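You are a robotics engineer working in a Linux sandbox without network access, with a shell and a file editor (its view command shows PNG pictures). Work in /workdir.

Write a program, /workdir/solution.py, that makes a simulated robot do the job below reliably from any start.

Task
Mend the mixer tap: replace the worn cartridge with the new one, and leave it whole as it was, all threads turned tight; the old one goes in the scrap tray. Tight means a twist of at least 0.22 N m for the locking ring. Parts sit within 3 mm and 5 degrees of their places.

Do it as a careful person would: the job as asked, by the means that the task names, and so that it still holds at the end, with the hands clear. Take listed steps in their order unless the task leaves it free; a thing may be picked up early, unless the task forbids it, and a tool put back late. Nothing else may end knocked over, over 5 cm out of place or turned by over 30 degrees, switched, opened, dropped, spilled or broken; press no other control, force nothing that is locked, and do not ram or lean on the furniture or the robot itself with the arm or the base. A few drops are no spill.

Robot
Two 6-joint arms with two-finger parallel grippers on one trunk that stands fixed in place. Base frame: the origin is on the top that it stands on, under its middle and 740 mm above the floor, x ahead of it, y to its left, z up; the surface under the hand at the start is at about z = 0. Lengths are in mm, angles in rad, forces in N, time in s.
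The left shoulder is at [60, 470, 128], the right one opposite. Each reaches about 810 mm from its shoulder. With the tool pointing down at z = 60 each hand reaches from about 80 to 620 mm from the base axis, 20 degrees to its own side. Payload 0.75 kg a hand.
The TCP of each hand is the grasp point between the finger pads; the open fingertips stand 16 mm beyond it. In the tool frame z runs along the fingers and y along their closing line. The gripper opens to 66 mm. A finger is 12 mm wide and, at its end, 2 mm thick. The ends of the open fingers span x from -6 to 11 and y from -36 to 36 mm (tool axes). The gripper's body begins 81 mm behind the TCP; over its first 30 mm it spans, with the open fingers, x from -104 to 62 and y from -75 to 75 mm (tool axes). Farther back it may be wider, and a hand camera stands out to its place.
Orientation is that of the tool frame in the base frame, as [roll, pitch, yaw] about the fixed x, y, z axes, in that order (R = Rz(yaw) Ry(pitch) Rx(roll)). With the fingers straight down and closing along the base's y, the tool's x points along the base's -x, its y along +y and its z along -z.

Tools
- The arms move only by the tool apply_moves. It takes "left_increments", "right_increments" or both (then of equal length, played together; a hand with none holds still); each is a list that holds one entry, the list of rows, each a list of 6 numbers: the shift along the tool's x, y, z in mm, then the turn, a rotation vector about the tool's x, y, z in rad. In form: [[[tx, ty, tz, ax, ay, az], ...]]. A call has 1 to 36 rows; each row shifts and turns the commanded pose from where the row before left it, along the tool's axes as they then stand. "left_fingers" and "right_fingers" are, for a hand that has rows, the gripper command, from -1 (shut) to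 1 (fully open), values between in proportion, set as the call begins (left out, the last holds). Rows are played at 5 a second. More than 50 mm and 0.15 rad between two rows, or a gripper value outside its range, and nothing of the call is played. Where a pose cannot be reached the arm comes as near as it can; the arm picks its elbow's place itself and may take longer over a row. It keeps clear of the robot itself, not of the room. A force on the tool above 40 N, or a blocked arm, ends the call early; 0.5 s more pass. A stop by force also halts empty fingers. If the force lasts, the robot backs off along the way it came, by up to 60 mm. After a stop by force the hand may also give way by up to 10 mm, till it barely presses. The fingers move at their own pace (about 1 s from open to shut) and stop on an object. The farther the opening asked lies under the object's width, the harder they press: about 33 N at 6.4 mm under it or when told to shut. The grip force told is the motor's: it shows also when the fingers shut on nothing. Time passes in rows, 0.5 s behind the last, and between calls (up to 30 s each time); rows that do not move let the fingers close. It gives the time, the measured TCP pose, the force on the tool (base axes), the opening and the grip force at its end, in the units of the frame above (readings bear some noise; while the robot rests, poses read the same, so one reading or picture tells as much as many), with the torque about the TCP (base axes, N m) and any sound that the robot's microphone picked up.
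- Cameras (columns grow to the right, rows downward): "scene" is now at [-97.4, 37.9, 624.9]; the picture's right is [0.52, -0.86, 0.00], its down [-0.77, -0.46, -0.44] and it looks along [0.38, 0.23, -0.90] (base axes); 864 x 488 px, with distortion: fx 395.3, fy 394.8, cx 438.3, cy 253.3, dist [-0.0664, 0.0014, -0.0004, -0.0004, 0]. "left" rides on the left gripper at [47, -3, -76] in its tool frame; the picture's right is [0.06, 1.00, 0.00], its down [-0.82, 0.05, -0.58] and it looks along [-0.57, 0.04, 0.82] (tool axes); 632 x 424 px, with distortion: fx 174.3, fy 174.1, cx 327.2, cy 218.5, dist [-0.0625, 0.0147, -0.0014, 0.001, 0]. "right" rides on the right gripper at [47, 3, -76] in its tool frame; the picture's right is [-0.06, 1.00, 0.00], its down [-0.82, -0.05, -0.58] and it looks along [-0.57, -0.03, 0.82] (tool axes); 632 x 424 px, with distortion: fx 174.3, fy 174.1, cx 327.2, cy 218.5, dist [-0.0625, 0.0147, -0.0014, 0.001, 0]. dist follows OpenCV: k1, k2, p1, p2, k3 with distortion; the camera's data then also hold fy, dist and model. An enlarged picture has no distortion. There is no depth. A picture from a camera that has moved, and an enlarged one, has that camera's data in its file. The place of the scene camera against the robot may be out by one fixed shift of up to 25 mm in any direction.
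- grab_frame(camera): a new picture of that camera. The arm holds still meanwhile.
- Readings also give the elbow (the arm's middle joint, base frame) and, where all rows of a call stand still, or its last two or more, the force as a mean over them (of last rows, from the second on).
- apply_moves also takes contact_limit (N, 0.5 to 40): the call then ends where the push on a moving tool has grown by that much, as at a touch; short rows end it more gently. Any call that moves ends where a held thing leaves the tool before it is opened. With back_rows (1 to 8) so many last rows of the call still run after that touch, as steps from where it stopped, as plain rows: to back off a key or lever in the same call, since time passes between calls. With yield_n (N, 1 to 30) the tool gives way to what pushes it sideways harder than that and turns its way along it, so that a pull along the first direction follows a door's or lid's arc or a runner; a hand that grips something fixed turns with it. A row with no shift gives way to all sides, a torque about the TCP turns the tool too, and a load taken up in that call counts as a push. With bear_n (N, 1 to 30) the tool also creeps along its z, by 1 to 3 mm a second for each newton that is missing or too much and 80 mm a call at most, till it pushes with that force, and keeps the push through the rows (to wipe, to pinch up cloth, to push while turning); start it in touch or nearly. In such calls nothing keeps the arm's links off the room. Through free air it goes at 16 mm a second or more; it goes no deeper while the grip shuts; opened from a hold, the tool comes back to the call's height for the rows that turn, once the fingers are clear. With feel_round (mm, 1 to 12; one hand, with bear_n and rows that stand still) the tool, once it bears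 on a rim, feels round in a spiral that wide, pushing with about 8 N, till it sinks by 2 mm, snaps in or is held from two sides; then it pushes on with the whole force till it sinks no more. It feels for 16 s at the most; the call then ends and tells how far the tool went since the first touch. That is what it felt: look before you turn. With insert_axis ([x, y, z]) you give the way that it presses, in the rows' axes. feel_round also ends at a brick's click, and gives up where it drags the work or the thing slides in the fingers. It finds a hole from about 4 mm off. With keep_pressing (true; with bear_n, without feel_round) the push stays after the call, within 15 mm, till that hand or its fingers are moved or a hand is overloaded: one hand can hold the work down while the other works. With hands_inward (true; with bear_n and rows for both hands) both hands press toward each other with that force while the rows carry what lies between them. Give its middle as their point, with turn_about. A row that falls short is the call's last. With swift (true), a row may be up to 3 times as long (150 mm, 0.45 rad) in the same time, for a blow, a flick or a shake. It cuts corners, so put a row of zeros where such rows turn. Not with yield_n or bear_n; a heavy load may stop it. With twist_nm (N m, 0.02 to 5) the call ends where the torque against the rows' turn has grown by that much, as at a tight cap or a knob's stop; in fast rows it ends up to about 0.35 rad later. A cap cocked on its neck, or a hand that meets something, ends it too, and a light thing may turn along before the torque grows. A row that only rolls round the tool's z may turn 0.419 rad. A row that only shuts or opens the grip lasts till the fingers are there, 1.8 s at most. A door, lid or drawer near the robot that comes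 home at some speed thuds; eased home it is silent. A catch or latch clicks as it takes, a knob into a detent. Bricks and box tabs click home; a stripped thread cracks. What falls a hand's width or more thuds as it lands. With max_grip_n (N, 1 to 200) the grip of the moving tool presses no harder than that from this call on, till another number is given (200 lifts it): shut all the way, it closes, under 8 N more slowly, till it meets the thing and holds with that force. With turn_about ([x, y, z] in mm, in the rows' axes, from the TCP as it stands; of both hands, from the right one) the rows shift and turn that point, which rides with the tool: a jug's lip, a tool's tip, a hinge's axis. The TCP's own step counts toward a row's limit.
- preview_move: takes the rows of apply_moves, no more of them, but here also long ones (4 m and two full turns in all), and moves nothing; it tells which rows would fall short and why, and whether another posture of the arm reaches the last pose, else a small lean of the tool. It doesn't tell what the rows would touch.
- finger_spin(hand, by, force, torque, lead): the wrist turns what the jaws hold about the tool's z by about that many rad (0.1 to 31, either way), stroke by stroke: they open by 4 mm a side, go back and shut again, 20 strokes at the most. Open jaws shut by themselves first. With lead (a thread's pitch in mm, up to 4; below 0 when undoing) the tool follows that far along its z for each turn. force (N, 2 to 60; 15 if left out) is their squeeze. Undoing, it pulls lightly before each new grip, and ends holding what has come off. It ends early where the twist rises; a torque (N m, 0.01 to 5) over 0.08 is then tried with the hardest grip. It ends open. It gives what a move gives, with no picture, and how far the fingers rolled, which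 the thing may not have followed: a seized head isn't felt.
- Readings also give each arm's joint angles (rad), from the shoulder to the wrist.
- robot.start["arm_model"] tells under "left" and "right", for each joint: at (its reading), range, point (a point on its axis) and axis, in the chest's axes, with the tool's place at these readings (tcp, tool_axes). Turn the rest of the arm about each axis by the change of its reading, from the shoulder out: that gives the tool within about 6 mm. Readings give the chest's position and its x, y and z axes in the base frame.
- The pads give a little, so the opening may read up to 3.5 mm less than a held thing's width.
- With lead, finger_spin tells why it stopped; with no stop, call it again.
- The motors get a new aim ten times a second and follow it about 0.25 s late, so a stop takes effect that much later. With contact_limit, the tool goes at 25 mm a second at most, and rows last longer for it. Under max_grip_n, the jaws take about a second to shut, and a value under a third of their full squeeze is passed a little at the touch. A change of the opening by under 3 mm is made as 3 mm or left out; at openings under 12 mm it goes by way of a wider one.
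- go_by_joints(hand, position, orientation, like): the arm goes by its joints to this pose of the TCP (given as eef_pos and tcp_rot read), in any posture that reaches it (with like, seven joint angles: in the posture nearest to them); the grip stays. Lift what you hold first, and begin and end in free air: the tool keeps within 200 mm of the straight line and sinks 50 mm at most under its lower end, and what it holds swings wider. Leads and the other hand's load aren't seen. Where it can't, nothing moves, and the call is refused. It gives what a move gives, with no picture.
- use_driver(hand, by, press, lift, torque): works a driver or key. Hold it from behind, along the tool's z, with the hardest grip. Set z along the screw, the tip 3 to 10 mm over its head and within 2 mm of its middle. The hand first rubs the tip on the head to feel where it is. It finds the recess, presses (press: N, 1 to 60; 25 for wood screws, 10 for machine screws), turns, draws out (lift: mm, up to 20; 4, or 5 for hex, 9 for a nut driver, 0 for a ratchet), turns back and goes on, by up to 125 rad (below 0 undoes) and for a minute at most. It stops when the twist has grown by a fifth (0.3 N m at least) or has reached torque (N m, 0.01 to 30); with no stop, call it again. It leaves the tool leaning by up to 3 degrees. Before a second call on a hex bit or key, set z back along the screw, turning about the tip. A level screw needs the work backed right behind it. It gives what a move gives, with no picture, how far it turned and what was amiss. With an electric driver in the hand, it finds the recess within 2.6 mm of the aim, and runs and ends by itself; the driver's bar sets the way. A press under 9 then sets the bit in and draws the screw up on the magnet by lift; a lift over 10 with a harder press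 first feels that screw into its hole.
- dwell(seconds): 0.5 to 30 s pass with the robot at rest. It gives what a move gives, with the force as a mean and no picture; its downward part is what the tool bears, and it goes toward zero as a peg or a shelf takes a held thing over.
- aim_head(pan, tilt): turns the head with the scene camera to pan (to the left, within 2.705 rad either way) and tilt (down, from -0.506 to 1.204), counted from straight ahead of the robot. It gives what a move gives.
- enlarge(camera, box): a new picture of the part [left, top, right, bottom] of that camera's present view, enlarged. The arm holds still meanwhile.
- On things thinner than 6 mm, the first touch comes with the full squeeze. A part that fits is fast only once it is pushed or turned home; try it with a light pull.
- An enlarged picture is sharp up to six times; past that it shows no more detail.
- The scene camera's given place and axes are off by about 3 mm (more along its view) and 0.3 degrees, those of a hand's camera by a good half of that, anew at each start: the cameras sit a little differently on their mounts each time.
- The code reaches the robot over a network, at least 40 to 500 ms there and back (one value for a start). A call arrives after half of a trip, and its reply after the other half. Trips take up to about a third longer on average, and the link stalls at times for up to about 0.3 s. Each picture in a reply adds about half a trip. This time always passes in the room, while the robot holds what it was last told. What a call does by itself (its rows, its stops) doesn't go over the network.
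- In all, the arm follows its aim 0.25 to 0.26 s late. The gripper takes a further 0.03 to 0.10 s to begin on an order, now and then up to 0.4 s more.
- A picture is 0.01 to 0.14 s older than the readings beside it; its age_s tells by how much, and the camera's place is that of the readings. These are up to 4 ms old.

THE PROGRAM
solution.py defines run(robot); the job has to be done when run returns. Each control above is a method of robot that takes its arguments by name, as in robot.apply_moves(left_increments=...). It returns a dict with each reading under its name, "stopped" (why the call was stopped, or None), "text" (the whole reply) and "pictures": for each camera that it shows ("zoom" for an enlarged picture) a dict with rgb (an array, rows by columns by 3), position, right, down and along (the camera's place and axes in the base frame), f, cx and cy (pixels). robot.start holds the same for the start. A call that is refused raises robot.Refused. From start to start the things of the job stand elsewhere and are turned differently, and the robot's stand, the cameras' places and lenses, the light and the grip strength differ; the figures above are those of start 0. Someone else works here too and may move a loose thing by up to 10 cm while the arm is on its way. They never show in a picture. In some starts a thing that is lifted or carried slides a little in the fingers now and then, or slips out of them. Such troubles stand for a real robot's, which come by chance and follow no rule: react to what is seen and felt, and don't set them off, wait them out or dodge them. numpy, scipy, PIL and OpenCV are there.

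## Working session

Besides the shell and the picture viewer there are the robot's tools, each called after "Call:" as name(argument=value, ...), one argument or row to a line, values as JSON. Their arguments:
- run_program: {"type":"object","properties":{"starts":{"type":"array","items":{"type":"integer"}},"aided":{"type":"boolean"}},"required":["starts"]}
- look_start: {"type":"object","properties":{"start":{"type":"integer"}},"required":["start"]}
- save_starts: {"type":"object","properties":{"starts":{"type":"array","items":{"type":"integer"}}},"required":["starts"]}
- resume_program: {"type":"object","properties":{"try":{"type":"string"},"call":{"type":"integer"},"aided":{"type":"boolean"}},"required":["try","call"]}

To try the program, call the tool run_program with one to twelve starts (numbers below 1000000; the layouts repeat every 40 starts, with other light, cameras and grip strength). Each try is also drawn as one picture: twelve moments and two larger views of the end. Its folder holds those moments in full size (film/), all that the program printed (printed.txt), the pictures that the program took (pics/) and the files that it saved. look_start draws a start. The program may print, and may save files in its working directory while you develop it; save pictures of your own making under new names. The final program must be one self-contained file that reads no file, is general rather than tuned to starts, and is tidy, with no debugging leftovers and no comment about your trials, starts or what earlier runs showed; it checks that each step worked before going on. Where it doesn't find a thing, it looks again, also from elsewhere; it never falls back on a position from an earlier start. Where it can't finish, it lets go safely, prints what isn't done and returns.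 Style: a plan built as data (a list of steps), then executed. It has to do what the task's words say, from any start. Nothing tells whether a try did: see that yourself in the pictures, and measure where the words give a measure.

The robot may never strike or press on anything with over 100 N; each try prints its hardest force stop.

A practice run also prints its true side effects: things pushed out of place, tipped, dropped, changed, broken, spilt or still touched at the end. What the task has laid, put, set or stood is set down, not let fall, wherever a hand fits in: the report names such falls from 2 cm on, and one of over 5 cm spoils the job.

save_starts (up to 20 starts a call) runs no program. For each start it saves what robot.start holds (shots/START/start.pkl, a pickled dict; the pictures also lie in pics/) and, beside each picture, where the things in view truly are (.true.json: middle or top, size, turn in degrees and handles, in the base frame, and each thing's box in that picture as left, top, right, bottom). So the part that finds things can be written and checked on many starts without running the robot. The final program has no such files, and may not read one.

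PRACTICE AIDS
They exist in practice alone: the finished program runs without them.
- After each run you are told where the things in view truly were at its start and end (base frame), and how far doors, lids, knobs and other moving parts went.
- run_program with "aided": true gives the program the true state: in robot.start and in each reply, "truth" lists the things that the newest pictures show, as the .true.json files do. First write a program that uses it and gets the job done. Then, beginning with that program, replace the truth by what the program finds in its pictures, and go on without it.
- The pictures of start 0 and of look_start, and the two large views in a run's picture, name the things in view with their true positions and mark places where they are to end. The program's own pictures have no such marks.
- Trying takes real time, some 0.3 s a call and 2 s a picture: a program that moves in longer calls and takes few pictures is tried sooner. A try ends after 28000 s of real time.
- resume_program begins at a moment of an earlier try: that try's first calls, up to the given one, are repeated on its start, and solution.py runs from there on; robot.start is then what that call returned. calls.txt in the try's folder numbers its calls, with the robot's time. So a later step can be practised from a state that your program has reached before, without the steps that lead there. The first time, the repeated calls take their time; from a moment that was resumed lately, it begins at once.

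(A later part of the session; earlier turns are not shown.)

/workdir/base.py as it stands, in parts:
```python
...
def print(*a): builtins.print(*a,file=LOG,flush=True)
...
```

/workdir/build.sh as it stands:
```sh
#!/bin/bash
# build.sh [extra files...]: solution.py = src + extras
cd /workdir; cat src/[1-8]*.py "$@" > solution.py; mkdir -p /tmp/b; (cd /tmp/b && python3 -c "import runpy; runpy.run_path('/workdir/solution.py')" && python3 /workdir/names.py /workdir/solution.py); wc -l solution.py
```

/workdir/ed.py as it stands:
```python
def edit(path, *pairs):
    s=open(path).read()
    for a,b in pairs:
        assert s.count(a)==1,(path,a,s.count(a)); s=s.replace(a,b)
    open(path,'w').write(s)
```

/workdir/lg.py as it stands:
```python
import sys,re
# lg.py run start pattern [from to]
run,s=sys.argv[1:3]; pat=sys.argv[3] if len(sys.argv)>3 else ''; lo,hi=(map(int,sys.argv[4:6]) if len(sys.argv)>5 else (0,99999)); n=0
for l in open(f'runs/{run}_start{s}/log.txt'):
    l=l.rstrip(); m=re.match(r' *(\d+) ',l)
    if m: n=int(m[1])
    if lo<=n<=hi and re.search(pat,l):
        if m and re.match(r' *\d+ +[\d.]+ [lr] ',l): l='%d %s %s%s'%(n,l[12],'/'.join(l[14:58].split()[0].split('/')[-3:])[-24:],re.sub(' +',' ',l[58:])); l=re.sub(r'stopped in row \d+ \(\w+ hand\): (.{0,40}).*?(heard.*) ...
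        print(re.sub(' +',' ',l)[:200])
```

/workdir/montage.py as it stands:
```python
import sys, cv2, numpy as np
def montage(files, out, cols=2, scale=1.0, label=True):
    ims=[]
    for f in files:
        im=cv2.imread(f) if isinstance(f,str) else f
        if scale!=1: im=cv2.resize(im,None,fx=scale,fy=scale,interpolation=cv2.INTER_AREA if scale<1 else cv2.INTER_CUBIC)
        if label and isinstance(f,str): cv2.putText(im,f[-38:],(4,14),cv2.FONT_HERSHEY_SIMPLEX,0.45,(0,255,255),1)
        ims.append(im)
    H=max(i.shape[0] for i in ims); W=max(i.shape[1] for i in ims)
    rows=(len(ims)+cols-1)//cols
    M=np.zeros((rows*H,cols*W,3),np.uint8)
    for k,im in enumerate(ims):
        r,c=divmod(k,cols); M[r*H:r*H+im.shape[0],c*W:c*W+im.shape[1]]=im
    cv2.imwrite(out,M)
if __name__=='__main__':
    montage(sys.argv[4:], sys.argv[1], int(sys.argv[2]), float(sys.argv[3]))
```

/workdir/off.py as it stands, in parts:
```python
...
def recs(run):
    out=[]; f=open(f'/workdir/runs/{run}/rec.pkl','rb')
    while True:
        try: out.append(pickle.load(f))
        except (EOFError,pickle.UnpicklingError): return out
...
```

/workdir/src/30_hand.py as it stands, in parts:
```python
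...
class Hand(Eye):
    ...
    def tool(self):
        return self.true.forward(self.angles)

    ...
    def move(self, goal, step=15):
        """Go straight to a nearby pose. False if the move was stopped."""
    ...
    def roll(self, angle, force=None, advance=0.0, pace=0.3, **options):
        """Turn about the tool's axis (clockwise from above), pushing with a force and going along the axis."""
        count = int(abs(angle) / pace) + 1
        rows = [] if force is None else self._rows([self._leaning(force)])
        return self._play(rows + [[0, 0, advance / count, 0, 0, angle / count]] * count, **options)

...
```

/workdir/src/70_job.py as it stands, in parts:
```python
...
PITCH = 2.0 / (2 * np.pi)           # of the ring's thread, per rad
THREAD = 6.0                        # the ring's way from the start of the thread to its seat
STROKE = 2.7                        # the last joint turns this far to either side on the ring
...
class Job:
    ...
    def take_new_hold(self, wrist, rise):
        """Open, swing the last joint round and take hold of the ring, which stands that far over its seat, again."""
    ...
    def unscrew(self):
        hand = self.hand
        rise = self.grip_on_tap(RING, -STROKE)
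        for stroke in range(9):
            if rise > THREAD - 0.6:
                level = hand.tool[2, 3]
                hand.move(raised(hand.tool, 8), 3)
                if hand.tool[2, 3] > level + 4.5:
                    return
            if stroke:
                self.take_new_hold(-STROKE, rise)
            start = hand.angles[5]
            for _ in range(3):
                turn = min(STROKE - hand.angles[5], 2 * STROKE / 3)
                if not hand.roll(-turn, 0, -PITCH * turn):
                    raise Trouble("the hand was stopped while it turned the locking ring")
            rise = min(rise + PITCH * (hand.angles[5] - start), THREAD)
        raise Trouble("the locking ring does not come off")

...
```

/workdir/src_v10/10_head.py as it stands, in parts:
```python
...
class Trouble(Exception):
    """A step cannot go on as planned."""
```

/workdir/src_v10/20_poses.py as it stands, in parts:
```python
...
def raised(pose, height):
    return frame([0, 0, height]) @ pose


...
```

```bash
cd /workdir; python3 lg.py 048 302 '' 165 182 | cut -c1-150; python3 lg.py 045 329 'unscrew|take_off|TROUB' 232 275 | grep -v "settle\|lower\|picture" | cut -c1-150; python3 - <<'E'
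from off import *
r=recs('048_start302')
for n in (149,150): print(r[n][1]); print(r[n][2]['text'][:1500])
E
```

```text
165 l grasp/lower/nudge p -0.1 -0.2 154.6 tilt 0.1 q6-2.71 F 11.9-21.2 5.3 tw-0.02 w 65.8
166 l grasp/settle/nudge p -0.3 -0.2 158.1 tilt 0.3 q6-2.70 F 1.0 -0.1 -6.6 tw 0.05 w 65.8
167 l grasp/settle/nudge p 0.3 1.2 154.4 tilt 0.4 q6-2.69 F -4.6 9.1 -1.4 tw 0.04 w 65.8
168 l grasp/settle/nudge p 0.8 1.4 155.3 tilt 0.2 q6-2.70 F 11.0-21.1 4.6 tw-0.02 w 65.8
169 l grasp/settle/nudge p 1.2 0.1 155.8 tilt 0.2 q6-2.70 F 1.6 -2.1 -3.3 tw 0.03 w 65.8
170 l grasp/settle/nudge p 0.9 0.2 156.3 tilt 0.2 q6-2.70 F 2.1 -3.8 -2.9 tw 0.00 w 65.8
171 l grasp/settle/nudge p -1.4 -0.9 156.3 tilt 1.1 q6-2.70 F 10.8-20.2 3.6 tw 0.03 w 65.8
172 l grasp/settle/nudge p -0.3 -0.1 156.3 tilt 0.9 q6-2.71 F 6.2-12.1 -0.5 tw-0.04 w 65.8
173 l grasp/settle/nudge p 1.8 0.5 157.5 tilt 0.1 q6-2.70 F -9.7 18.3 -5.2 tw 0.04 w 65.8
174 l rip_on_tap/grasp/fingers p 1.3 1.1 157.7 tilt 0.2 q6-2.70 F -4.5 6.7 -0.3 tw-0.03 w 52.3
175 l unscrew/move/follow p 1.1 1.0 157.9 tilt 1.0 q6-2.70 F-10.1 16.3 -12.5 tw 0.00 w 52.3
176 l take_off/unscrew/roll p -1.1 0.9 161.0 tilt 0.4 q6-0.91 F 7.7-13.5 5.2 tw 0.05 w 52.0
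177 l take_off/unscrew/roll p -0.1 0.2 162.6 tilt 0.5 q6 0.87 F 0.5 -0.9 -2.3 tw-0.00 w 52.0
178 l take_off/unscrew/roll p 0.3 0.3 164.9 tilt 0.7 q6 2.66 F -5.0 7.7 -5.3 tw 0.01 w 52.0
179 l unscrew/move/follow p 0.3 0.2 175.5 tilt 0.4 q6 2.66 F -7.0 12.9 -5.3 tw-0.02 w 52.0
180 l take_off/move/follow p 1.7 0.5 210.3 tilt 0.4 q6 2.66 F-11.6 20.3 -10.3 tw-0.01 w 52.0
 181 picture left remove/take_off/check_hold
 181 MATCH remove/take_off/check_hold locking ring share 0.87 at [316.3 19.9 187.4] off [0.7 0.1 0.4] turn [-0.2 0.4 -0. ] held [ 1.2 0. 22.9] (0.2 s)
233 l crew/grip_on_tap/fingers p 216.7 1.0 239.4 tilt 0.9 q6-2.69 F 1.3 -5.8 -0.2 tw-0.04 w 65.6
235 l see_on_tap/travel/follow p -0.7 0.0 191.0 tilt 0.8 q6-2.70 F 6.5-27.1 8.1 tw-0.04 w 65.6
 236 MATCH remove/take_off/unscrew/grip_on_tap/see_on_tap locking ring share 0.79 seat [-0.3 1.4 5.8] turn [-0.7 0.5 -0. ] (0.1 s)
246 l rip_on_tap/grasp/fingers p -0.7 0.7 156.0 tilt 0.1 q6-2.70 F -3.9 12.6 -1.1 tw 0.04 w 53.0
247 l take_off/unscrew/roll p -1.6 0.6 157.1 tilt 0.3 q6-0.91 F -3.3 13.3 -1.9 tw-0.00 w 53.0
248 l take_off/unscrew/roll p -1.3 0.2 158.1 tilt 0.3 q6 0.89 F 1.5 -7.3 2.1 tw 0.01 w 53.0
249 l take_off/unscrew/roll p -1.6 -0.1 158.6 tilt 0.4 q6 2.68 F -1.6 6.6 -3.4 tw 0.01 w 53.0
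250 l unscrew/move/follow p -2.2 -0.4 167.7 tilt 0.7 q6 2.68 F -5.2 19.3 -8.4 tw-0.01 w 53.0
251 l take_off/move/follow p 0.2 -0.1 206.0 tilt 0.3 q6 2.68 F -5.2 24.5 -12.3 tw 0.00 w 53.0
 252 MATCH remove/take_off/check_hold locking ring share 0.93 at [165.2 -28.3 185.6] off [-0.9 1.2 0.9] turn [-0.5 0.4 -0. ] held [-0.1 0.5 20.3] (0.2
{'left_increments': [[[1.0, -0.2, -1.7, 0.0028, -0.0018, 0.002], [0.0, 0.0, -2.0, 0.0005, -0.0011, -0.0], [0.0, 0.0, -2.0, 0.0005, -0.0011, -0.0]]]}
clock: 226.8
left_eef_pos: [318.4, 19.3, 151.8]
left_tcp_rot: [-3.133, 0.007, -0.616]
left_force: [-7.4, 13.8, -12.9]
left_torque: [-0.64, -0.08, -0.01]
left_gripper_width: 51.2
left_gripper_force: 31.4
left_joint angles: [1.052, 0.614, 0.0, 0.915, -0.005, 1.621, -2.707]
left_elbow: [170.1, 278.3, 339.2]
right_eef_pos: [300.5, -469.7, 326.0]
right_tcp_rot: [-3.142, -0.007, 3.138]
right_force: [-0.2, 0.3, -1.0]
right_torque: [0.01, -0.01, 0.0]
right_gripper_width: 66.0
right_gripper_force: 0.1
right_joint angles: [0.002, -0.335, 0.0, 1.585, 0.0, 1.901, 0.003]
right_elbow: [16.7, -470.0, 431.0]
left joints allow a turn about the tool's z of: [0.349, -5.76]
chest position: [0.1, 0.0, 127.9]
chest axes: [[1.0, 0.0, -0.0001], [0.0, 1.0, 0.0], [0.0001, 0.0, 1.0]]
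head pan, tilt: [0.098, 1.122]
{'left_increments': [[[-0.9, -0.4, 4.4, -0.0008, -0.003, 0.0001], [0, 0, -0.1, 0, 0, -0.2571], [0, 0, -0.1, 0, 0, -0.2571], [0, 0, -0.1, 0, 0, -0.2571], [0, 0, -0.1, 0, 0, -0.2571], [0, 0, -0.1, 0, 0, -0.2571], [0, 0, -0.1, 0, 0, -0.2571], [0, 0, -0.1, 0, 0, -0.2571]]]}
clock: 229.4
left_eef_pos: [334.3, 39.5, 153.0]
left_tcp_rot: [-3.104, -0.053, 0.936]
left_force: [5.0, -3.1, 7.1]
left_torque: [0.29, 0.28, -0.1]
left_gripper_width: 34.8
left_gripper_force: 32.2
left_joint angles: [1.018, 0.614, 0.0, 0.913, -0.037, 1.67, -1.192]
left_elbow: [176.0, 282.1, 338.9]
right_eef_pos: [300.5, -469.7, 326.0]
right_tcp_rot: [-3.142, -0.007, 3.138]
right_force: [0.0, -0.3, -0.3]
right_torque: [0.0, 0.01, 0.0]
right_gripper_width: 66.0
right_gripper_force: 0.0
right_joint angles: [0.002, -0.335, 0.0, 1.585, 0.0, 1.901, 0.003]
right_elbow: [16.7, -470.0, 431.0]
left joints allow a turn about the tool's z of: [1.745, -4.189]
chest position: [0.1, 0.0, 127.9]
chest axes: [[1.0, 0.0, 0.0], [0.0, 1.0, 0.0], [0.0, 0.0, 1.0]]
head pan, tilt: [0.098, 1.122]
stops so far: 1, the hardest at 40 N
stopped in row 8 (left hand): the force on the tool passed its limit at 40 N (the readings are from after the stop); the commanded pose is now the measured one
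```

```bash
cd /workdir; cp solution.py /tmp/dev_build.py; cat > solution.py <<'E'
import numpy as np
def show(tag,r):
    print(tag, r['left_eef_pos'], np.round(r['left_tcp_rot'],3), 'F', r['left_force'], 'T', r['left_torque'], 'w', r['left_gripper_width'], 'q6', r['left_joint angles'][6], r.get('stopped') or '', ''.join(l for l in r['text'].splitlines() if l.startswith('heard')))
def run(robot):
    show('start',robot.start)
    for k in range(14):
        r=robot.apply_moves(left_increments=[[[0,0,0,0,0,-0.1]]]); show(k,r)
        if k in (0,6): robot.enlarge(camera='left',box=[200,130,460,304])
        if r.get('stopped'): break
E
```

```text
(no output)
```

Call:
resume_program(
  try="048_start302",
  call=148,
)

```text
start 302: the program ran to its end; ended at 241 s after 16 calls; force stops 0; side effects: mx ring is still touched; picture: runs/049_start302/film.png
truly, at the start (base frame, mm): new cartridge middle [151.0, 155.0, 34.0], turned -48.0 degrees; locking ring middle [320.0, 20.0, 141.0], turned -90.0 degrees; tap lever middle [320.0, 58.0, 177.0], turned -90.0 degrees; tray top [322.0, 299.0, 4.0], turned -81.0 degrees; scrap tray middle [322.0, 299.0, 13.0], turned -81.0 degrees
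truly, at the end (base frame, mm): new cartridge middle [151.0, 155.0, 34.0], turned -48.0 degrees; locking ring middle [320.0, 20.0, 149.0], turned 135.0 degrees; tap lever middle [190.0, 310.0, 23.0], turned -105.0 degrees; worn cartridge middle [320.0, 20.0, 146.0], turned -92.0 degrees; tray top [322.0, 299.0, 4.0], turned -81.0 degrees; leaflet middle [612.0, -25.0, 133.0], turned -71.0 degrees; scrap tray middle [322.0, 299.0, 13.0], turned -81.0 degrees
start [318.7, 19.3, 151.8] [-3.135  0.    -0.616] F [-0.2, -1.1, -0.3] T [0.14, -0.25, -0.01] w 51.2 q6 -2.707  
0 [318.7, 19.3, 151.8] [-3.134e+00 -2.000e-03 -5.270e-01] F [-3.9, 6.8, -0.8] T [-0.29, -0.2, 0.03] w 51.2 q6 -2.616  
1 [318.8, 19.1, 152.1] [-3.136 -0.004 -0.423] F [6.0, -9.7, 3.5] T [0.26, 0.29, -0.02] w 51.2 q6 -2.512  
2 [318.5, 18.9, 152.1] [-3.138e+00 -3.000e-03 -3.250e-01] F [0.1, 0.4, 0.3] T [-0.07, -0.1, -0.02] w 51.2 q6 -2.416  
3 [318.5, 18.9, 152.2] [-3.138 -0.004 -0.222] F [3.1, -6.2, 1.2] T [0.23, -0.03, 0.03] w 51.2 q6 -2.311  
4 [318.6, 18.9, 152.0] [-3.14  -0.004 -0.125] F [5.3, -8.8, 2.7] T [0.21, -0.02, -0.02] w 51.2 q6 -2.217  
5 [318.6, 18.9, 152.1] [-3.14e+00 -3.00e-03 -2.60e-02] F [-0.1, -0.4, 0.5] T [-0.03, -0.11, 0.0] w 51.2 q6 -2.115  
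6 [318.7, 18.9, 152.0] [-3.14e+00 -3.00e-03  7.30e-02] F [2.5, -5.1, 1.0] T [0.19, -0.03, -0.03] w 51.2 q6 -2.018  
7 [318.7, 18.8, 152.0] [ 3.142 -0.004  0.174] F [0.2, 1.0, -0.8] T [-0.11, -0.18, -0.04] w 51.2 q6 -1.916  
8 [318.5, 18.9, 152.1] [ 3.141e+00 -3.000e-03  2.740e-01] F [0.6, -0.8, -0.4] T [0.02, -0.07, -0.01] w 51.2 q6 -1.817  
9 [318.4, 19.1, 152.6] [-3.141 -0.005  0.378] F [-2.6, 5.7, 0.2] T [-0.06, -0.12, -0.05] w 51.2 q6 -1.71  
10 [318.4, 18.8, 152.2] [ 3.14  -0.004  0.478] F [0.4, 1.0, 0.2] T [-0.08, -0.17, 0.0] w 51.2 q6 -1.613  
11 [318.5, 18.8, 153.1] [ 3.14  -0.004  0.573] F [6.3, -10.3, 3.9] T [0.41, 0.15, -0.03] w 51.2 q6 -1.518  
12 [318.6, 19.0, 153.1] [ 3.138 -0.005  0.679] F [-5.3, 9.1, 0.1] T [-0.25, -0.23, -0.03] w 51.2 q6 -1.412  
13 [318.4, 18.8, 153.5] [ 3.138e+00 -3.000e-03  7.720e-01] F [2.8, -6.0, 1.9] T [0.37, 0.1, 0.02] w 51.2 q6 -1.318
```

```bash
cd /workdir; cat > solution.py <<'E'
import numpy as np
def show(tag,r):
    print(tag, r['left_eef_pos'], 'F', r['left_force'], 'Tz', r['left_torque'][2], 'w', r['left_gripper_width'], 'q6', r['left_joint angles'][6], r.get('stopped') or '', ''.join(l for l in r['text'].splitlines() if l.startswith('heard')))
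def run(robot):
    show('start',robot.start)
    show('up',robot.apply_moves(left_increments=[[[1.0, -0.2, -1.7, 0.0028, -0.0018, 0.002], [0.0, 0.0, -2.0, 0.0005, -0.0011, -0.0], [0.0, 0.0, -2.0, 0.0005, -0.0011, -0.0]]]))
    show('down',robot.apply_moves(left_increments=[[[-0.9, -0.4, 4.4, -0.0008, -0.003, 0.0001]]]))
    for k in range(7):
        r=robot.apply_moves(left_increments=[[[0,0,-0.1,0,0,-0.2571]]]); show(k,r)
        if r.get('stopped'): break
E
```

```text
(no output)
```

Call:
resume_program(
  try="048_start302",
  call=148,
)

```text
start 302: the program ran to its end; ended at 235 s after 9 calls; force stops 0; side effects: mx ring is still touched; picture: runs/050_start302/film.png
truly, at the start (base frame, mm): new cartridge middle [151.0, 155.0, 34.0], turned -48.0 degrees; locking ring middle [320.0, 20.0, 141.0], turned -90.0 degrees; tap lever middle [320.0, 58.0, 177.0], turned -90.0 degrees; tray top [322.0, 299.0, 4.0], turned -81.0 degrees; scrap tray middle [322.0, 299.0, 13.0], turned -81.0 degrees
truly, at the end (base frame, mm): new cartridge middle [151.0, 155.0, 34.0], turned -48.0 degrees; locking ring middle [320.0, 20.0, 149.0], turned 139.0 degrees; tap lever middle [190.0, 310.0, 23.0], turned -105.0 degrees; worn cartridge middle [320.0, 20.0, 146.0], turned -92.0 degrees; tray top [322.0, 299.0, 4.0], turned -81.0 degrees; leaflet middle [612.0, -25.0, 133.0], turned -71.0 degrees; scrap tray middle [322.0, 299.0, 13.0], turned -81.0 degrees
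start [318.7, 19.3, 151.8] F [-0.2, -1.1, -0.3] Tz -0.01 w 51.2 q6 -2.707  
up [318.7, 19.3, 151.9] F [-7.6, 13.0, -13.1] Tz 0.09 w 51.2 q6 -2.707  
down [318.7, 19.3, 151.9] F [4.6, -7.3, 0.3] Tz -0.02 w 51.2 q6 -2.707  
0 [318.5, 19.1, 152.0] F [-0.4, 4.2, -0.3] Tz -1.04 w 52.0 q6 -2.529  
1 [323.0, 19.3, 152.8] F [-2.9, 7.0, -0.4] Tz 0.01 w 52.0 q6 -2.224  
2 [323.0, 20.2, 153.1] F [2.7, -1.2, 0.1] Tz -0.02 w 52.0 q6 -1.943  
3 [322.6, 20.8, 152.9] F [5.3, -5.3, 1.2] Tz 0.0 w 52.0 q6 -1.696  
4 [322.1, 21.9, 153.0] F [0.9, 1.4, 0.6] Tz -0.03 w 52.0 q6 -1.431  
5 [321.3, 22.6, 153.2] F [-4.3, 10.8, -2.7] Tz -0.01 w 52.0 q6 -1.178  
6 [320.4, 23.1, 153.7] F [-5.2, 12.7, -5.5] Tz -0.03 w 52.0 q6 -0.92
```

```bash
cd /workdir; cat > solution.py <<'E'
import numpy as np
def show(tag,r):
    print(tag, r['left_eef_pos'], 'F', r['left_force'], 'Tz', r['left_torque'][2], 'w', r['left_gripper_width'], 'q6', r['left_joint angles'][6], r.get('stopped') or '', ''.join(l for l in r['text'].splitlines() if l.startswith('heard')))
def run(robot):
    show('up',robot.apply_moves(left_increments=[[[1.0, -0.2, -1.7, 0.0028, -0.0018, 0.002], [0.0, 0.0, -2.0, 0.0005, -0.0011, -0.0], [0.0, 0.0, -2.0, 0.0005, -0.0011, -0.0]]]))
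    show('down',robot.apply_moves(left_increments=[[[-0.9, -0.4, 4.4, -0.0008, -0.003, 0.0001]]]))
    for k in range(9):
        r=robot.apply_moves(left_increments=[[[0,0,0,0,0,-0.05]]]); show(k,r)
        if r.get('stopped'): break
    show('fast',robot.apply_moves(left_increments=[[[0,0,-0.1,0,0,-0.2571]]*7]))
E
```

```text
(no output)
```

Call:
resume_program(
  try="048_start302",
  call=148,
)

```text
start 302: the program ran to its end; ended at 240 s after 12 calls; force stops 0; side effects: mx ring is still touched; picture: runs/051_start302/film.png
truly, at the start (base frame, mm): new cartridge middle [151.0, 155.0, 34.0], turned -48.0 degrees; locking ring middle [320.0, 20.0, 141.0], turned -90.0 degrees; tap lever middle [320.0, 58.0, 177.0], turned -90.0 degrees; tray top [322.0, 299.0, 4.0], turned -81.0 degrees; scrap tray middle [322.0, 299.0, 13.0], turned -81.0 degrees
truly, at the end (base frame, mm): new cartridge middle [151.0, 155.0, 34.0], turned -48.0 degrees; locking ring middle [320.0, 20.0, 149.0], turned 180.0 degrees; tap lever middle [190.0, 310.0, 23.0], turned -105.0 degrees; worn cartridge middle [320.0, 20.0, 146.0], turned -92.0 degrees; tray top [322.0, 299.0, 4.0], turned -81.0 degrees; leaflet middle [612.0, -25.0, 133.0], turned -71.0 degrees; scrap tray middle [322.0, 299.0, 13.0], turned -81.0 degrees
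up [318.7, 19.3, 151.9] F [-7.6, 13.0, -13.1] Tz 0.09 w 51.2 q6 -2.707  
down [318.7, 19.3, 151.9] F [4.6, -7.3, 0.3] Tz -0.02 w 51.2 q6 -2.707  
0 [318.7, 19.3, 151.9] F [3.5, -4.3, -0.3] Tz -0.08 w 51.2 q6 -2.667  
1 [318.7, 19.2, 151.9] F [3.4, -4.5, 0.3] Tz -0.03 w 51.2 q6 -2.616  
2 [318.7, 19.2, 151.9] F [4.0, -3.0, -1.4] Tz -0.71 w 51.2 q6 -2.608  
3 [318.6, 19.2, 151.9] F [4.8, -6.0, 1.2] Tz -0.98 w 51.5 q6 -2.576  
4 [318.4, 19.1, 152.2] F [-6.3, 11.8, -0.7] Tz -0.17 w 51.7 q6 -2.52  
5 [318.2, 18.9, 152.7] F [3.3, -5.1, 0.3] Tz -0.03 w 51.7 q6 -2.412  
6 [318.4, 18.8, 152.8] F [2.7, -5.6, 0.0] Tz -0.02 w 51.7 q6 -2.368  
7 [318.5, 18.9, 153.2] F [8.0, -13.1, 4.3] Tz -0.01 w 51.7 q6 -2.314  
8 [318.1, 18.7, 153.2] F [0.0, 0.1, 0.6] Tz -0.02 w 51.7 q6 -2.269  
fast [318.6, 19.4, 153.8] F [-3.6, 6.9, -0.2] Tz -0.06 w 51.7 q6 -0.473
```

```bash
cd /workdir; cat > solution.py <<'E'
import numpy as np
def show(tag,r):
    print(tag, r['left_eef_pos'], 'F', r['left_force'], 'Tz', r['left_torque'][2], 'w', r['left_gripper_width'], 'q6', r['left_joint angles'][6], r.get('stopped') or '', ''.join(l for l in r['text'].splitlines() if l.startswith('heard')))
def run(robot):
    for k in range(3):
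        r=robot.apply_moves(left_increments=[[[0,0,-0.1,0,0,-0.2571]]]); show(k,r)
        if r.get('stopped'): break
    show('fast',robot.apply_moves(left_increments=[[[0,0,-0.1,0,0,-0.2571]]*7]))
E
```

```text
(no output)
```

Call:
resume_program(
  try="048_start302",
  call=148,
)

```text
start 302: the program ran to its end; ended at 231 s after 4 calls; force stops 0; side effects: mx ring is still touched; picture: runs/052_start302/film.png
truly, at the start (base frame, mm): new cartridge middle [151.0, 155.0, 34.0], turned -48.0 degrees; locking ring middle [320.0, 20.0, 141.0], turned -90.0 degrees; tap lever middle [320.0, 58.0, 177.0], turned -90.0 degrees; tray top [322.0, 299.0, 4.0], turned -81.0 degrees; scrap tray middle [322.0, 299.0, 13.0], turned -81.0 degrees
truly, at the end (base frame, mm): new cartridge middle [151.0, 155.0, 34.0], turned -48.0 degrees; locking ring middle [320.0, 20.0, 148.0], turned -162.0 degrees; tap lever middle [190.0, 310.0, 23.0], turned -105.0 degrees; worn cartridge middle [320.0, 20.0, 146.0], turned -92.0 degrees; tray top [322.0, 299.0, 4.0], turned -81.0 degrees; leaflet middle [612.0, -25.0, 133.0], turned -71.0 degrees; scrap tray middle [322.0, 299.0, 13.0], turned -81.0 degrees
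0 [318.5, 19.1, 151.9] F [-3.0, 9.6, -2.2] Tz -0.96 w 52.0 q6 -2.524  
1 [318.3, 18.9, 152.1] F [-0.7, 0.6, 0.3] Tz -0.03 w 51.7 q6 -2.203  
2 [318.3, 18.9, 152.2] F [-1.0, 2.2, -0.3] Tz -0.03 w 51.7 q6 -1.944  
fast [318.6, 19.0, 152.9] F [-2.6, 1.8, 0.8] Tz 0.0 w 51.7 q6 -0.147
```

```bash
cd /workdir; cat > solution.py <<'E'
import numpy as np
def show(tag,r):
    print(tag, r['left_eef_pos'], 'F', r['left_force'], 'Tz', r['left_torque'][2], 'w', r['left_gripper_width'], 'q6', r['left_joint angles'][6], r.get('stopped') or '', ''.join(l for l in r['text'].splitlines() if l.startswith('heard')))
def run(robot):
    show('up',robot.apply_moves(left_increments=[[[1.0, -0.2, -1.7, 0.0028, -0.0018, 0.002], [0.0, 0.0, -2.0, 0.0005, -0.0011, -0.0], [0.0, 0.0, -2.0, 0.0005, -0.0011, -0.0]]]))
    show('fast',robot.apply_moves(left_increments=[[[-0.9, -0.4, 4.4, -0.0008, -0.003, 0.0001]]+[[0,0,-0.1,0,0,-0.2571]]*7],twist_nm=0.7))
    for k in range(2): show('fast',robot.apply_moves(left_increments=[[[0,0,-0.1,0,0,-0.2571]]*7],twist_nm=0.7))
E
```

```text
(no output)
```

Call:
resume_program(
  try="048_start302",
  call=148,
)

```text
start 302: the program ran to its end; ended at 233 s after 4 calls; force stops 1, the hardest at 40 N; side effects: mx ring is still touched; picture: runs/053_start302/film.png
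truly, at the start (base frame, mm): new cartridge middle [151.0, 155.0, 34.0], turned -48.0 degrees; locking ring middle [320.0, 20.0, 141.0], turned -90.0 degrees; tap lever middle [320.0, 58.0, 177.0], turned -90.0 degrees; tray top [322.0, 299.0, 4.0], turned -81.0 degrees; scrap tray middle [322.0, 299.0, 13.0], turned -81.0 degrees
truly, at the end (base frame, mm): new cartridge middle [151.0, 155.0, 34.0], turned -48.0 degrees; locking ring middle [320.0, 20.0, 147.0], turned -23.0 degrees; tap lever middle [190.0, 310.0, 23.0], turned -105.0 degrees; worn cartridge middle [320.0, 20.0, 146.0], turned -92.0 degrees; tray top [322.0, 299.0, 4.0], turned -81.0 degrees; leaflet middle [612.0, -25.0, 133.0], turned -71.0 degrees; scrap tray middle [322.0, 299.0, 13.0], turned -81.0 degrees
up [318.7, 19.3, 151.9] F [-7.6, 13.0, -13.1] Tz 0.09 w 51.2 q6 -2.707  
fast [334.3, 39.3, 153.1] F [6.1, -2.5, 7.7] Tz -0.08 w 34.8 q6 -1.192 stopped in row 8 (left hand): the force on the tool passed its limit at 40 N (the readings are from after the stop); the commanded pose is now the measured one 
fast [344.0, 46.7, 154.6] F [2.7, -2.8, 2.1] Tz 0.04 w 0.0 q6 -0.642 stopped in row 3 (left hand): the held thing left the tool; the commanded pose is now the measured one 
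fast [345.9, 48.6, 155.1] F [-6.3, 11.9, -5.7] Tz -0.06 w 0.0 q6 1.147
```

```bash
cd /workdir; python3 - <<'E'
from ed import edit
edit('src/70_job.py',
("""        for stroke in range(9):
            if rise > THREAD - 0.6:
                level = hand.tool[2, 3]
                hand.move(raised(hand.tool, 8), 3)
                if hand.tool[2, 3] > level + 4.5:
                    return
            if stroke:
                self.take_new_hold(-STROKE, rise)
            start = hand.angles[5]
            for _ in range(3):
                turn = min(STROKE - hand.angles[5], 2 * STROKE / 3)
                if not hand.roll(-turn, 0, -PITCH * turn):
                    raise Trouble("the hand was stopped while it turned the locking ring")
            rise = min(rise + PITCH * (hand.angles[5] - start), THREAD)
""","""        for stroke in range(8):
            start, easing = hand.angles[5], [] if stroke else [0.1] * 5       # a ring that sticks gives way to short turns
            for most in easing + [2 * STROKE / 3] * 3:
                turn = min(STROKE - hand.angles[5], most)
                if not hand.roll(-turn, 0, -PITCH * turn):
                    raise Trouble("the hand was stopped while it turned the locking ring")
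            rise = min(rise + PITCH * (hand.angles[5] - start), THREAD)
            if rise > THREAD - 0.6:
                level = hand.tool[2, 3]
                hand.move(raised(hand.tool, 8), 3)
                if hand.tool[2, 3] > level + 4.5:
                    return
            self.take_new_hold(-STROKE, rise)
"""))
E
sed -n '/def _leaning/,/def fingers/p' src/30_hand.py
```

```text
    def _leaning(self, force):
        """The command under which the tool pushes straight down with this force."""
        change = -force * self.true.forward(self.angles, True)[1][2] * [0, 1, 1, 0, 0, 0] / STIFFNESS / 1000
        return self.chain.forward(self.angles + change + self._lead(np.sign(change), self.angles))

    def press(self, force):
        """Push down; below zero pull up; with zero stop pushing."""
        return self._play(self._rows([self._leaning(force)]))

    def roll(self, angle, force=None, advance=0.0, pace=0.3, **options):
        """Turn about the tool's axis (clockwise from above), pushing with a force and going along the axis."""
        count = int(abs(angle) / pace) + 1
        rows = [] if force is None else self._rows([self._leaning(force)])
        return self._play(rows + [[0, 0, advance / count, 0, 0, angle / count]] * count, **options)

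    def fingers(self, opening):
```

```bash
cd /workdir; cat > solution.py <<'E'
import numpy as np
def show(tag,r):
    print(tag, r['left_eef_pos'], 'F', r['left_force'], 'Tz', r['left_torque'][2], 'w', r['left_gripper_width'], 'q6', r['left_joint angles'][6], r.get('stopped') or '', ''.join(l for l in r['text'].splitlines() if l.startswith('heard')))
def run(robot):
    q=cmd=robot.start['left_joint angles'][6]
    for n,t in [(1,.1)]*5+[(7,.2571)]*2:
        r=robot.apply_moves(left_increments=[[[0,0,0,0,0,round(cmd-q,4)]]+[[0,0,-0.1*(n>1),0,0,-t]]*n]); show(t,r)
        cmd=q+n*t; q=r['left_joint angles'][6]
E
```

```text
(no output)
```

Call:
resume_program(
  try="048_start302",
  call=148,
)

```text
start 302: the program ran to its end; ended at 237 s after 7 calls; force stops 0; side effects: mx ring is still touched; picture: runs/054_start302/film.png
truly, at the start (base frame, mm): new cartridge middle [151.0, 155.0, 34.0], turned -48.0 degrees; locking ring middle [320.0, 20.0, 141.0], turned -90.0 degrees; tap lever middle [320.0, 58.0, 177.0], turned -90.0 degrees; tray top [322.0, 299.0, 4.0], turned -81.0 degrees; scrap tray middle [322.0, 299.0, 13.0], turned -81.0 degrees
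truly, at the end (base frame, mm): new cartridge middle [151.0, 155.0, 34.0], turned -48.0 degrees; locking ring middle [320.0, 20.0, 149.0], turned -73.0 degrees; tap lever middle [190.0, 310.0, 23.0], turned -105.0 degrees; worn cartridge middle [320.0, 20.0, 146.0], turned -92.0 degrees; tray top [322.0, 299.0, 4.0], turned -81.0 degrees; leaflet middle [612.0, -25.0, 133.0], turned -71.0 degrees; scrap tray middle [322.0, 299.0, 13.0], turned -81.0 degrees
0.1 [318.3, 19.1, 152.4] F [-2.9, 5.9, 1.8] Tz -0.01 w 51.2 q6 -2.615  
0.1 [318.3, 19.1, 152.5] F [2.4, -5.2, 0.6] Tz 0.0 w 51.2 q6 -2.525  
0.1 [318.4, 19.1, 152.3] F [2.7, -5.3, 0.1] Tz -0.01 w 51.2 q6 -2.433  
0.1 [318.4, 19.1, 152.2] F [2.9, -4.4, 1.0] Tz -0.02 w 51.2 q6 -2.342  
0.1 [318.7, 19.2, 151.9] F [3.5, -6.1, 2.1] Tz -0.03 w 51.2 q6 -2.25  
0.2571 [318.3, 19.2, 152.8] F [-0.7, 0.6, -0.3] Tz 0.01 w 51.2 q6 -0.463  
0.2571 [318.6, 19.5, 153.3] F [-1.4, 2.1, 0.1] Tz -0.02 w 51.2 q6 1.325
```

```bash
cd /workdir; ./build.sh dev_tail.py dev_fall.py
```

```text
2404 solution.py
```

Call:
run_program(
  starts=[325,327,328,330,331,332,333,334],
)

```text
start 325: the program ran to its end; ended at 756 s after 539 calls; force stops 0; side effects: none; picture: runs/055_start325/film.png
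truly, at the start (base frame, mm): new cartridge middle [102.0, 237.0, 34.0], turned -61.0 degrees; locking ring middle [320.0, 20.0, 141.0], turned -90.0 degrees; tap lever middle [320.0, 58.0, 177.0], turned -90.0 degrees; tray top [287.0, 282.0, 4.0], turned -49.0 degrees; scrap tray middle [287.0, 282.0, 13.0], turned -49.0 degrees
truly, at the end (base frame, mm): locking ring middle [320.0, 20.0, 141.0], turned -164.0 degrees; tap lever middle [320.0, 58.0, 177.0], turned -90.0 degrees; worn cartridge middle [294.0, 299.0, 38.0], turned 20.0 degrees; tray top [287.0, 282.0, 4.0], turned -49.0 degrees; scrap tray middle [287.0, 282.0, 13.0], turned -49.0 degrees; shelf stud box middle [110.0, 670.0, 14.0], turned -172.0 degrees
Trouble: the new cartridge slipped out.
The tap is mended.
calls 539 clock 756.2 real 716 MB 398

start 327: the program ran to its end; ended at 496 s after 438 calls; force stops 0; side effects: none; picture: runs/055_start327/film.png
truly, at the start (base frame, mm): new cartridge middle [67.0, 171.0, 34.0], turned 161.0 degrees; locking ring middle [170.0, -30.0, 141.0], turned -90.0 degrees; tap lever middle [170.0, 8.0, 177.0], turned -90.0 degrees; tray top [202.0, 343.0, 4.0], turned -121.0 degrees; scrap tray middle [202.0, 343.0, 13.0], turned -121.0 degrees
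truly, at the end (base frame, mm): new cartridge middle [170.0, -30.0, 146.0], turned 90.0 degrees; locking ring middle [170.0, -30.0, 141.0], turned 171.0 degrees; tap lever middle [171.0, 8.0, 177.0], turned -92.0 degrees; worn cartridge middle [199.0, 356.0, 38.0], turned -37.0 degrees; tray top [202.0, 343.0, 4.0], turned -121.0 degrees; scrap tray middle [202.0, 343.0, 13.0], turned -121.0 degrees
The tap is mended.
calls 438 clock 495.9 real 487 MB 243

start 328: the program ran to its end; ended at 576 s after 336 calls; force stops 0; side effects: none; picture: runs/055_start328/film.png
truly, at the start (base frame, mm): new cartridge middle [75.0, 299.0, 34.0], turned -66.0 degrees; locking ring middle [170.0, -30.0, 141.0], turned -90.0 degrees; tap lever middle [170.0, 8.0, 177.0], turned -90.0 degrees; tray top [54.0, 147.0, 4.0], turned -15.0 degrees; leaflet middle [383.0, 68.0, 133.0], turned -75.0 degrees
truly, at the end (base frame, mm): new cartridge middle [75.0, 299.0, 34.0], turned -66.0 degrees; locking ring middle [170.0, -30.0, 141.0], turned -90.0 degrees; tap lever middle [199.0, -488.0, 16.0], turned 87.0 degrees; worn cartridge middle [170.0, -30.0, 146.0], turned -90.0 degrees; tray top [54.0, 147.0, 4.0], turned -15.0 degrees
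Trouble: the lever slipped out.
Trouble: the lever has fallen where it cannot be seen or reached.
Trouble: the lever has fallen where it cannot be seen or reached.
Trouble: the lever has fallen where it cannot be seen or reached.
Not done: pull the lever off and put it aside; unscrew the locking ring and put it aside; pull the worn cartridge out and put it in the scrap tray; put the new cartridge in; screw the locking ring tight; push the lever on; take the hands away.
calls 336 clock 575.5 real 502 MB 384

start 330: the program ran to its end; ended at 464 s after 427 calls; force stops 0; side effects: none; picture: runs/055_start330/film.png
truly, at the start (base frame, mm): new cartridge middle [191.0, 194.0, 34.0], turned 179.0 degrees; locking ring middle [220.0, 20.0, 141.0], turned -90.0 degrees; tap lever middle [220.0, 58.0, 177.0], turned -90.0 degrees; tray top [331.0, 407.0, 4.0], turned -59.0 degrees; scrap tray middle [331.0, 407.0, 13.0], turned -59.0 degrees
truly, at the end (base frame, mm): new cartridge middle [220.0, 20.0, 146.0], turned 91.0 degrees; locking ring middle [220.0, 20.0, 141.0], turned -161.0 degrees; tap lever middle [219.0, 58.0, 177.0], turned -89.0 degrees; worn cartridge middle [337.0, 410.0, 38.0], turned -34.0 degrees; tray top [331.0, 407.0, 4.0], turned -59.0 degrees; scrap tray middle [331.0, 407.0, 13.0], turned -59.0 degrees
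The tap is mended.
calls 427 clock 463.9 real 460 MB 290

start 331: the program ran to its end; ended at 526 s after 440 calls; force stops 0; side effects: none; picture: runs/055_start331/film.png
truly, at the start (base frame, mm): new cartridge middle [191.0, 366.0, 34.0], turned -80.0 degrees; locking ring middle [320.0, 20.0, 141.0], turned -90.0 degrees; tap lever middle [320.0, 58.0, 177.0], turned -90.0 degrees; tray top [326.0, 263.0, 4.0], turned -76.0 degrees; scrap tray middle [326.0, 263.0, 13.0], turned -76.0 degrees
truly, at the end (base frame, mm): locking ring middle [320.0, 20.0, 141.0], turned -167.0 degrees; tap lever middle [320.0, 58.0, 177.0], turned -90.0 degrees; worn cartridge middle [317.0, 292.0, 38.0], turned -58.0 degrees; tray top [326.0, 263.0, 4.0], turned -76.0 degrees; scrap tray middle [326.0, 263.0, 13.0], turned -76.0 degrees; shelf stud box middle [110.0, 670.0, 14.0], turned -172.0 degrees
The tap is mended.
calls 440 clock 525.7 real 521 MB 275

start 332: the program ran to its end; ended at 534 s after 498 calls; force stops 0; side effects: none; picture: runs/055_start332/film.png
truly, at the start (base frame, mm): new cartridge middle [163.0, 41.0, 34.0], turned 60.0 degrees; locking ring middle [80.0, 180.0, 141.0], turned 90.0 degrees; tap lever middle [80.0, 142.0, 177.0], turned 90.0 degrees; tray top [79.0, -175.0, 4.0], turned 92.0 degrees; shelf stud box middle [290.0, -470.0, 14.0], turned 8.0 degrees
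truly, at the end (base frame, mm): new cartridge middle [81.0, 180.0, 146.0], turned 90.0 degrees; locking ring middle [80.0, 180.0, 141.0], turned 30.0 degrees; tap lever middle [80.0, 142.0, 177.0], turned 90.0 degrees; worn cartridge middle [67.0, -181.0, 38.0], turned -113.0 degrees; tray top [79.0, -175.0, 4.0], turned 92.0 degrees; shelf stud box middle [290.0, -470.0, 14.0], turned 8.0 degrees
The tap is mended.
calls 498 clock 534.4 real 535 MB 243

start 333: the program ran to its end; ended at 616 s after 462 calls; force stops 0; side effects: none; picture: runs/055_start333/film.png
truly, at the start (base frame, mm): new cartridge middle [61.0, 242.0, 34.0], turned -179.0 degrees; locking ring middle [170.0, -30.0, 141.0], turned -90.0 degrees; tap lever middle [170.0, 8.0, 177.0], turned -90.0 degrees; tray top [285.0, 341.0, 4.0], turned -73.0 degrees; scrap tray middle [285.0, 341.0, 13.0], turned -73.0 degrees
truly, at the end (base frame, mm): locking ring middle [170.0, -30.0, 141.0], turned 143.0 degrees; tap lever middle [170.0, 8.0, 177.0], turned -91.0 degrees; worn cartridge middle [285.0, 344.0, 38.0], turned -26.0 degrees; tray top [285.0, 341.0, 4.0], turned -73.0 degrees; scrap tray middle [285.0, 341.0, 13.0], turned -73.0 degrees
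The tap is mended.
calls 462 clock 615.7 real 596 MB 286

start 334: the program ran to its end; ended at 541 s after 464 calls; force stops 0; side effects: none; picture: runs/055_start334/film.png
truly, at the start (base frame, mm): new cartridge middle [191.0, 91.0, 34.0], turned 134.0 degrees; locking ring middle [80.0, 180.0, 141.0], turned 90.0 degrees; tap lever middle [80.0, 142.0, 177.0], turned 90.0 degrees; tray top [189.0, -124.0, 4.0], turned 92.0 degrees; shelf stud box middle [290.0, -470.0, 14.0], turned 8.0 degrees
truly, at the end (base frame, mm): new cartridge middle [79.0, 181.0, 146.0], turned -90.0 degrees; locking ring middle [80.0, 180.0, 141.0], turned 14.0 degrees; tap lever middle [80.0, 142.0, 177.0], turned 90.0 degrees; worn cartridge middle [200.0, -121.0, 38.0], turned -155.0 degrees; tray top [189.0, -124.0, 4.0], turned 92.0 degrees; shelf stud box middle [290.0, -470.0, 14.0], turned 8.0 degrees
The tap is mended.
calls 464 clock 540.7 real 528 MB 239
```

```bash
cd /workdir; python3 lg.py 055 328 '' 48 64 | cut -c1-150; python3 lg.py 055 328 'LIKELY|SEEN|GRIP|TROUBLE' 64 170 | cut -c1-140; cat src/59_fallen.py | sed -n 1,101p
```

```text
48 l grasp/lower/nudge p -0.2 0.5 207.7 tilt 0.2 q6-0.17 F 6.0-28.1 9.0 tw-0.06 w 65.9
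49 l grasp/lower/nudge p 0.9 -0.9 205.3 tilt 0.0 q6-0.17 F 5.6-25.6 9.0 tw-0.03 w 65.9
50 l grasp/lower/nudge p 0.1 -1.2 198.2 tilt 0.1 q6-0.17 F 6.5-27.4 7.4 tw 0.02 w 65.9
51 l grasp/lower/nudge p 0.3 -0.2 192.1 tilt 0.2 q6-0.17 F 6.8-27.1 7.4 tw 0.01 w 65.9
52 l grasp/lower/nudge p 0.6 -0.0 187.9 tilt 0.4 q6-0.17 F 5.1-26.2 7.8 tw-0.02 w 65.9
53 l grasp/lower/nudge p 0.2 1.6 183.2 tilt 0.3 q6-0.17 F 3.2-17.7 2.4 tw-0.01 w 65.9
54 l grasp/lower/nudge p 0.9 -0.3 176.6 tilt 0.2 q6-0.17 F 0.8 -7.7 6.2 tw 0.04 w 65.9
55 l grasp/settle/nudge p 1.0 -0.6 175.6 tilt 0.2 q6-0.17 F -4.0 14.3 -3.8 tw-0.02 w 65.9
56 l grasp/settle/nudge p 0.4 -0.3 178.3 tilt 0.3 q6-0.17 F -5.3 23.0 -7.6 tw-0.05 w 65.9
57 l rip_on_tap/grasp/fingers p 0.3 0.2 178.4 tilt 0.3 q6-0.17 F 2.2 -8.8 2.3 tw-0.00 w 43.3
58 l ake_off/pull_loose/press p 0.2 0.2 178.4 tilt 0.3 q6-0.17 F -1.0 1.8 -13.0 tw-0.01 w 43.3
59 l ake_off/pull_loose/press p 0.2 0.2 178.4 tilt 0.3 q6-0.17 F -1.5 6.8 -19.5 tw-0.05 w 43.3
60 l ake_off/pull_loose/press p 0.2 0.2 178.4 tilt 0.3 q6-0.17 F 0.3 -0.6 -17.6 tw-0.03 w 43.3
61 l ake_off/pull_loose/press p -0.9 -0.2 186.0 tilt 0.9 q6-0.17 F 3.1-13.3 -1.0 tw-0.03 w 43.3 heard: pop
62 l take_off/move/follow p 0.1 -0.2 215.3 tilt 0.3 q6-0.17 F -4.6 26.0 -12.5 tw-0.03 w 43.3
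 63 picture left remove/take_off/check_hold
 63 MATCH remove/take_off/check_hold lever share 0.98 at [165.7 -33.1 190.6] off [-0.8 -0.1 -1. ] turn [ 0.4 0.4 -0.4] held [-1.1 0.4 24.7] (0.1 s)
 73 TROUBLE remove/put_aside/carry/travel/follow/feel_hold: the lever slipped out
 81 LIKELY lever [165. -32. 188.] TRUE [0. 0. 0.] None
 94 SEEN3 left lever near [165. -32. 188.] score 0.28 at [179. -28. 191.] tilt 100 low 124.9 err [166. 6. 166.] TRUE [0. 0. 0.] None (5 s)
 102 LIKELY lever [ 201. -461. 18.] TRUE [0. 0. 0.] None
 116 SEEN3 right lever near [ 201. -461. 18.] score 0.21 at [ 192. -503. 52.] tilt 164 low 13.1 err [ 157. -486. 32.] TRUE [0. 0. 0.] None (
 116 LIKELY lever [ 187. -529. 18.] TRUE [0. 0. 0.] None
 129 SEEN3 right lever near [ 187. -529. 18.] score 0.26 at [ 158. -484. 4.] tilt 10 low 0.6 err [ 159. -524. 23.] TRUE [0. 0. 0.] None (6 s
 129 LIKELY lever [151. -10. 58.] TRUE [0. 0. 0.] None
 144 SEEN3 left lever near [151. -10. 58.] score 0.32 at [128. 18. 43.] tilt 13 low 38.3 err [142. -21. 59.] TRUE [0. 0. 0.] None (5 s)
 144 LIKELY lever [206. -15. 58.] TRUE [0. 0. 0.] None
 157 SEEN3 left lever near [206. -15. 58.] score 0.35 at [191. -15. 41.] tilt 7 low 39.1 err [179. 23. 61.] TRUE [0. 0. 0.] None (5 s)
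 157 TROUBLE remove/stand_up: the lever has fallen where it cannot be seen or reached
 164 LIKELY lever [165. -32. 188.] TRUE [0. 0. 0.] None
FALLEN_FIT = 0.34
MIDDLE = 18.0                       # about how high the middle of a fallen part lies


def is_perched(place):
    return place[2] > BLOCK_TOP + 60


class FallenMatch(Match):
    """Lays the outline of a part that may lie any way up over a picture. It lies on the floor under a place, give or take some slack."""

    def __init__(self, view, part, place, slack):
        super().__init__(view, part)
        self.place, self.slack = place, slack

    def _over_floor(self, poses):
        return self.part.lowest(poses, is_perched(self.place)) - self.place[2] + MIDDLE

    def _contour(self, pose):
        return (values[::3] for values in self._facing(pose, self.part.contour((inverse(pose) @ self.view.pose)[:3, 3])))

    def colouring(self, poses):
        """For each pose, the share of the least fitting of the part's cores that has its colour."""
        cells = {colour: np.clip(self.view.pixels(each_placed(poses, points)).astype(int), 0, self.view.size - 1)
                 for colour, points in self.part.cores.items()}
        return np.min([getattr(self.view.colours, colour)[at[..., 1], at[..., 0]].mean(1) for colour, at in cells.items()], axis=0)

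    def fits(self, pose, poses, step):
        points, tangents = self._contour(pose)
        steps = self._steps(0.5 * step / self.grain(pose))
        worth = self._worth(steps, each_placed(poses, points), tangents @ poses[:, :3, :3].swapaxes(1, 2))
        astray = np.maximum(np.abs(self._over_floor(poses)) - self.slack, 0)
        return worth.mean(1) + 0.2 * self.colouring(poses) - 0.05 * astray

    def resting(self):
        """The part in each of its attitudes, lying on the floor with its middle over the place."""
        poses = [frame(self.place - axes @ self.part.middle, axes) for axes in self.part.attitudes]
        return np.array([raised(pose, -self._over_floor(pose)) for pose in poses])

    def scan(self, poses, shifts):
        """For each of these poses, how well the contour fits at each of these shifts from it."""
        view = self.view
        xx, xy, yy = np.moveaxis(self._steps(1.2 / self.grain(frame(self.place))), -1, 0)
        steps = np.clip(view.pixels(self.place + shifts) - view.pixels(self.place), -400, 400).round().astype(int)
        margin = np.abs(steps).max()
        edges = np.pad(np.complex64((yy - xx - 2j * xy) / (xx + yy + 0.01)), margin)    # with twice their direction as phase
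        stride = [1, edges.shape[1]]
        for pose in poses:
            points, tangents = self._contour(pose)
            pixels = view.pixels(placed(pose, points))
            along = np.complex64(unit(view.pixels(placed(pose, points + 0.1 * tangents)) - pixels) @ [1, -1j])
            cells = (np.clip(pixels.round().astype(int), 0, view.size - 1) + margin) @ stride
            yield (edges.take(cells + (steps @ stride)[:, None]) @ along ** 2).real / len(points)


class Sighting:
    """What pictures from several sides show of a part that lies any way up near a place."""

    def __init__(self, part, place, slack):
        self.part, self.place, self.slack = part, place, slack
        self.views, self.score, self.pose = [], None, None

    def add(self, hand, reach):
        """Take a picture, in which the part's middle lies within reach of the place."""
        self.views.append(hand.look(around(self.place, reach + 30 + self.part.middle[0])))

    def _guesses(self, matches, reach):
        """For each attitude, its best pose in each picture near the place that suits them all, and a score for it."""
        poses, axis, play = matches[0].resting(), span(reach, 2), self.slack + 3
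        shifts = lattice(axis, axis, [0])
        for pose, *worths in zip(poses, *(match.scan(poses, shifts) for match in matches)):
            window = np.ones((2 * (play // 2) + 1,) * 2)
            agreed = shifts[sum(cv2.dilate(worth.reshape(len(axis), -1), window) for worth in worths).argmax()]
            near = np.abs(shifts - agreed).max(1) <= play
            best = [np.where(near, worth, -1).argmax() for worth in worths]
            starts = [frame(shifts[k]) @ pose for k in best]
            yield starts, sum(worth[k] + 0.3 * match.colouring(start[None])[0] for match, worth, k, start in zip(matches, worths, best, starts))

    def _fit(self, matches, starts):
        """How well all the pictures agree on a guess, and the pose; its place is that in the last picture."""
        for _ in range(2):          # the second time, all start from the pose that most of them found
            worths, poses = zip(*(match.improved(start, 0.04) for match, start in zip(matches, starts)))
            middles = each_placed(np.array(poses), np.array([self.part.middle]))[:, 0]
            axes = Rotation.from_matrix(np.array(poses)[:, :3, :3]).mean().as_matrix()
            usual = np.median(middles, axis=0)
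            starts = [pose if length(middle - usual) < 7 else frame(usual - axes @ self.part.middle, axes) for pose, middle in zip(poses, middles)]
        scatter, height = length(middles - middles.mean(0)).max(), middles[-1, 2] - self.place[2]
        doubt = 0.02 * max(scatter - 4, 0) + 0.003 * height + 0.005 * self.slack
        return np.mean(worths) - doubt, frame(middles[-1] - axes @ self.part.middle, axes)

    def settle(self, reach):
        """Find the pose within reach of the place that fits all the pictures best. False if none fits well."""
        matches = [FallenMatch(view, self.part, self.place, self.slack) for view in self.views]
        starts, scores = map(np.array, zip(*self._guesses(matches, reach)))
        fits = []
        while len(fits) < 5 and scores.max() > -np.inf:
            fits.append(self._fit(matches, starts[scores.argmax()]))
            scores[self.part.alike(self.part.attitudes, self.part.attitudes[scores.argmax()])] = -np.inf
        self.score, self.pose = max(fits, key=lambda fit: fit[0])
        return self.score > FALLEN_FIT and (self.pose[2, 2] < 0.9 or any(self.part.tinted(view, self.pose) for view in self.views))
```

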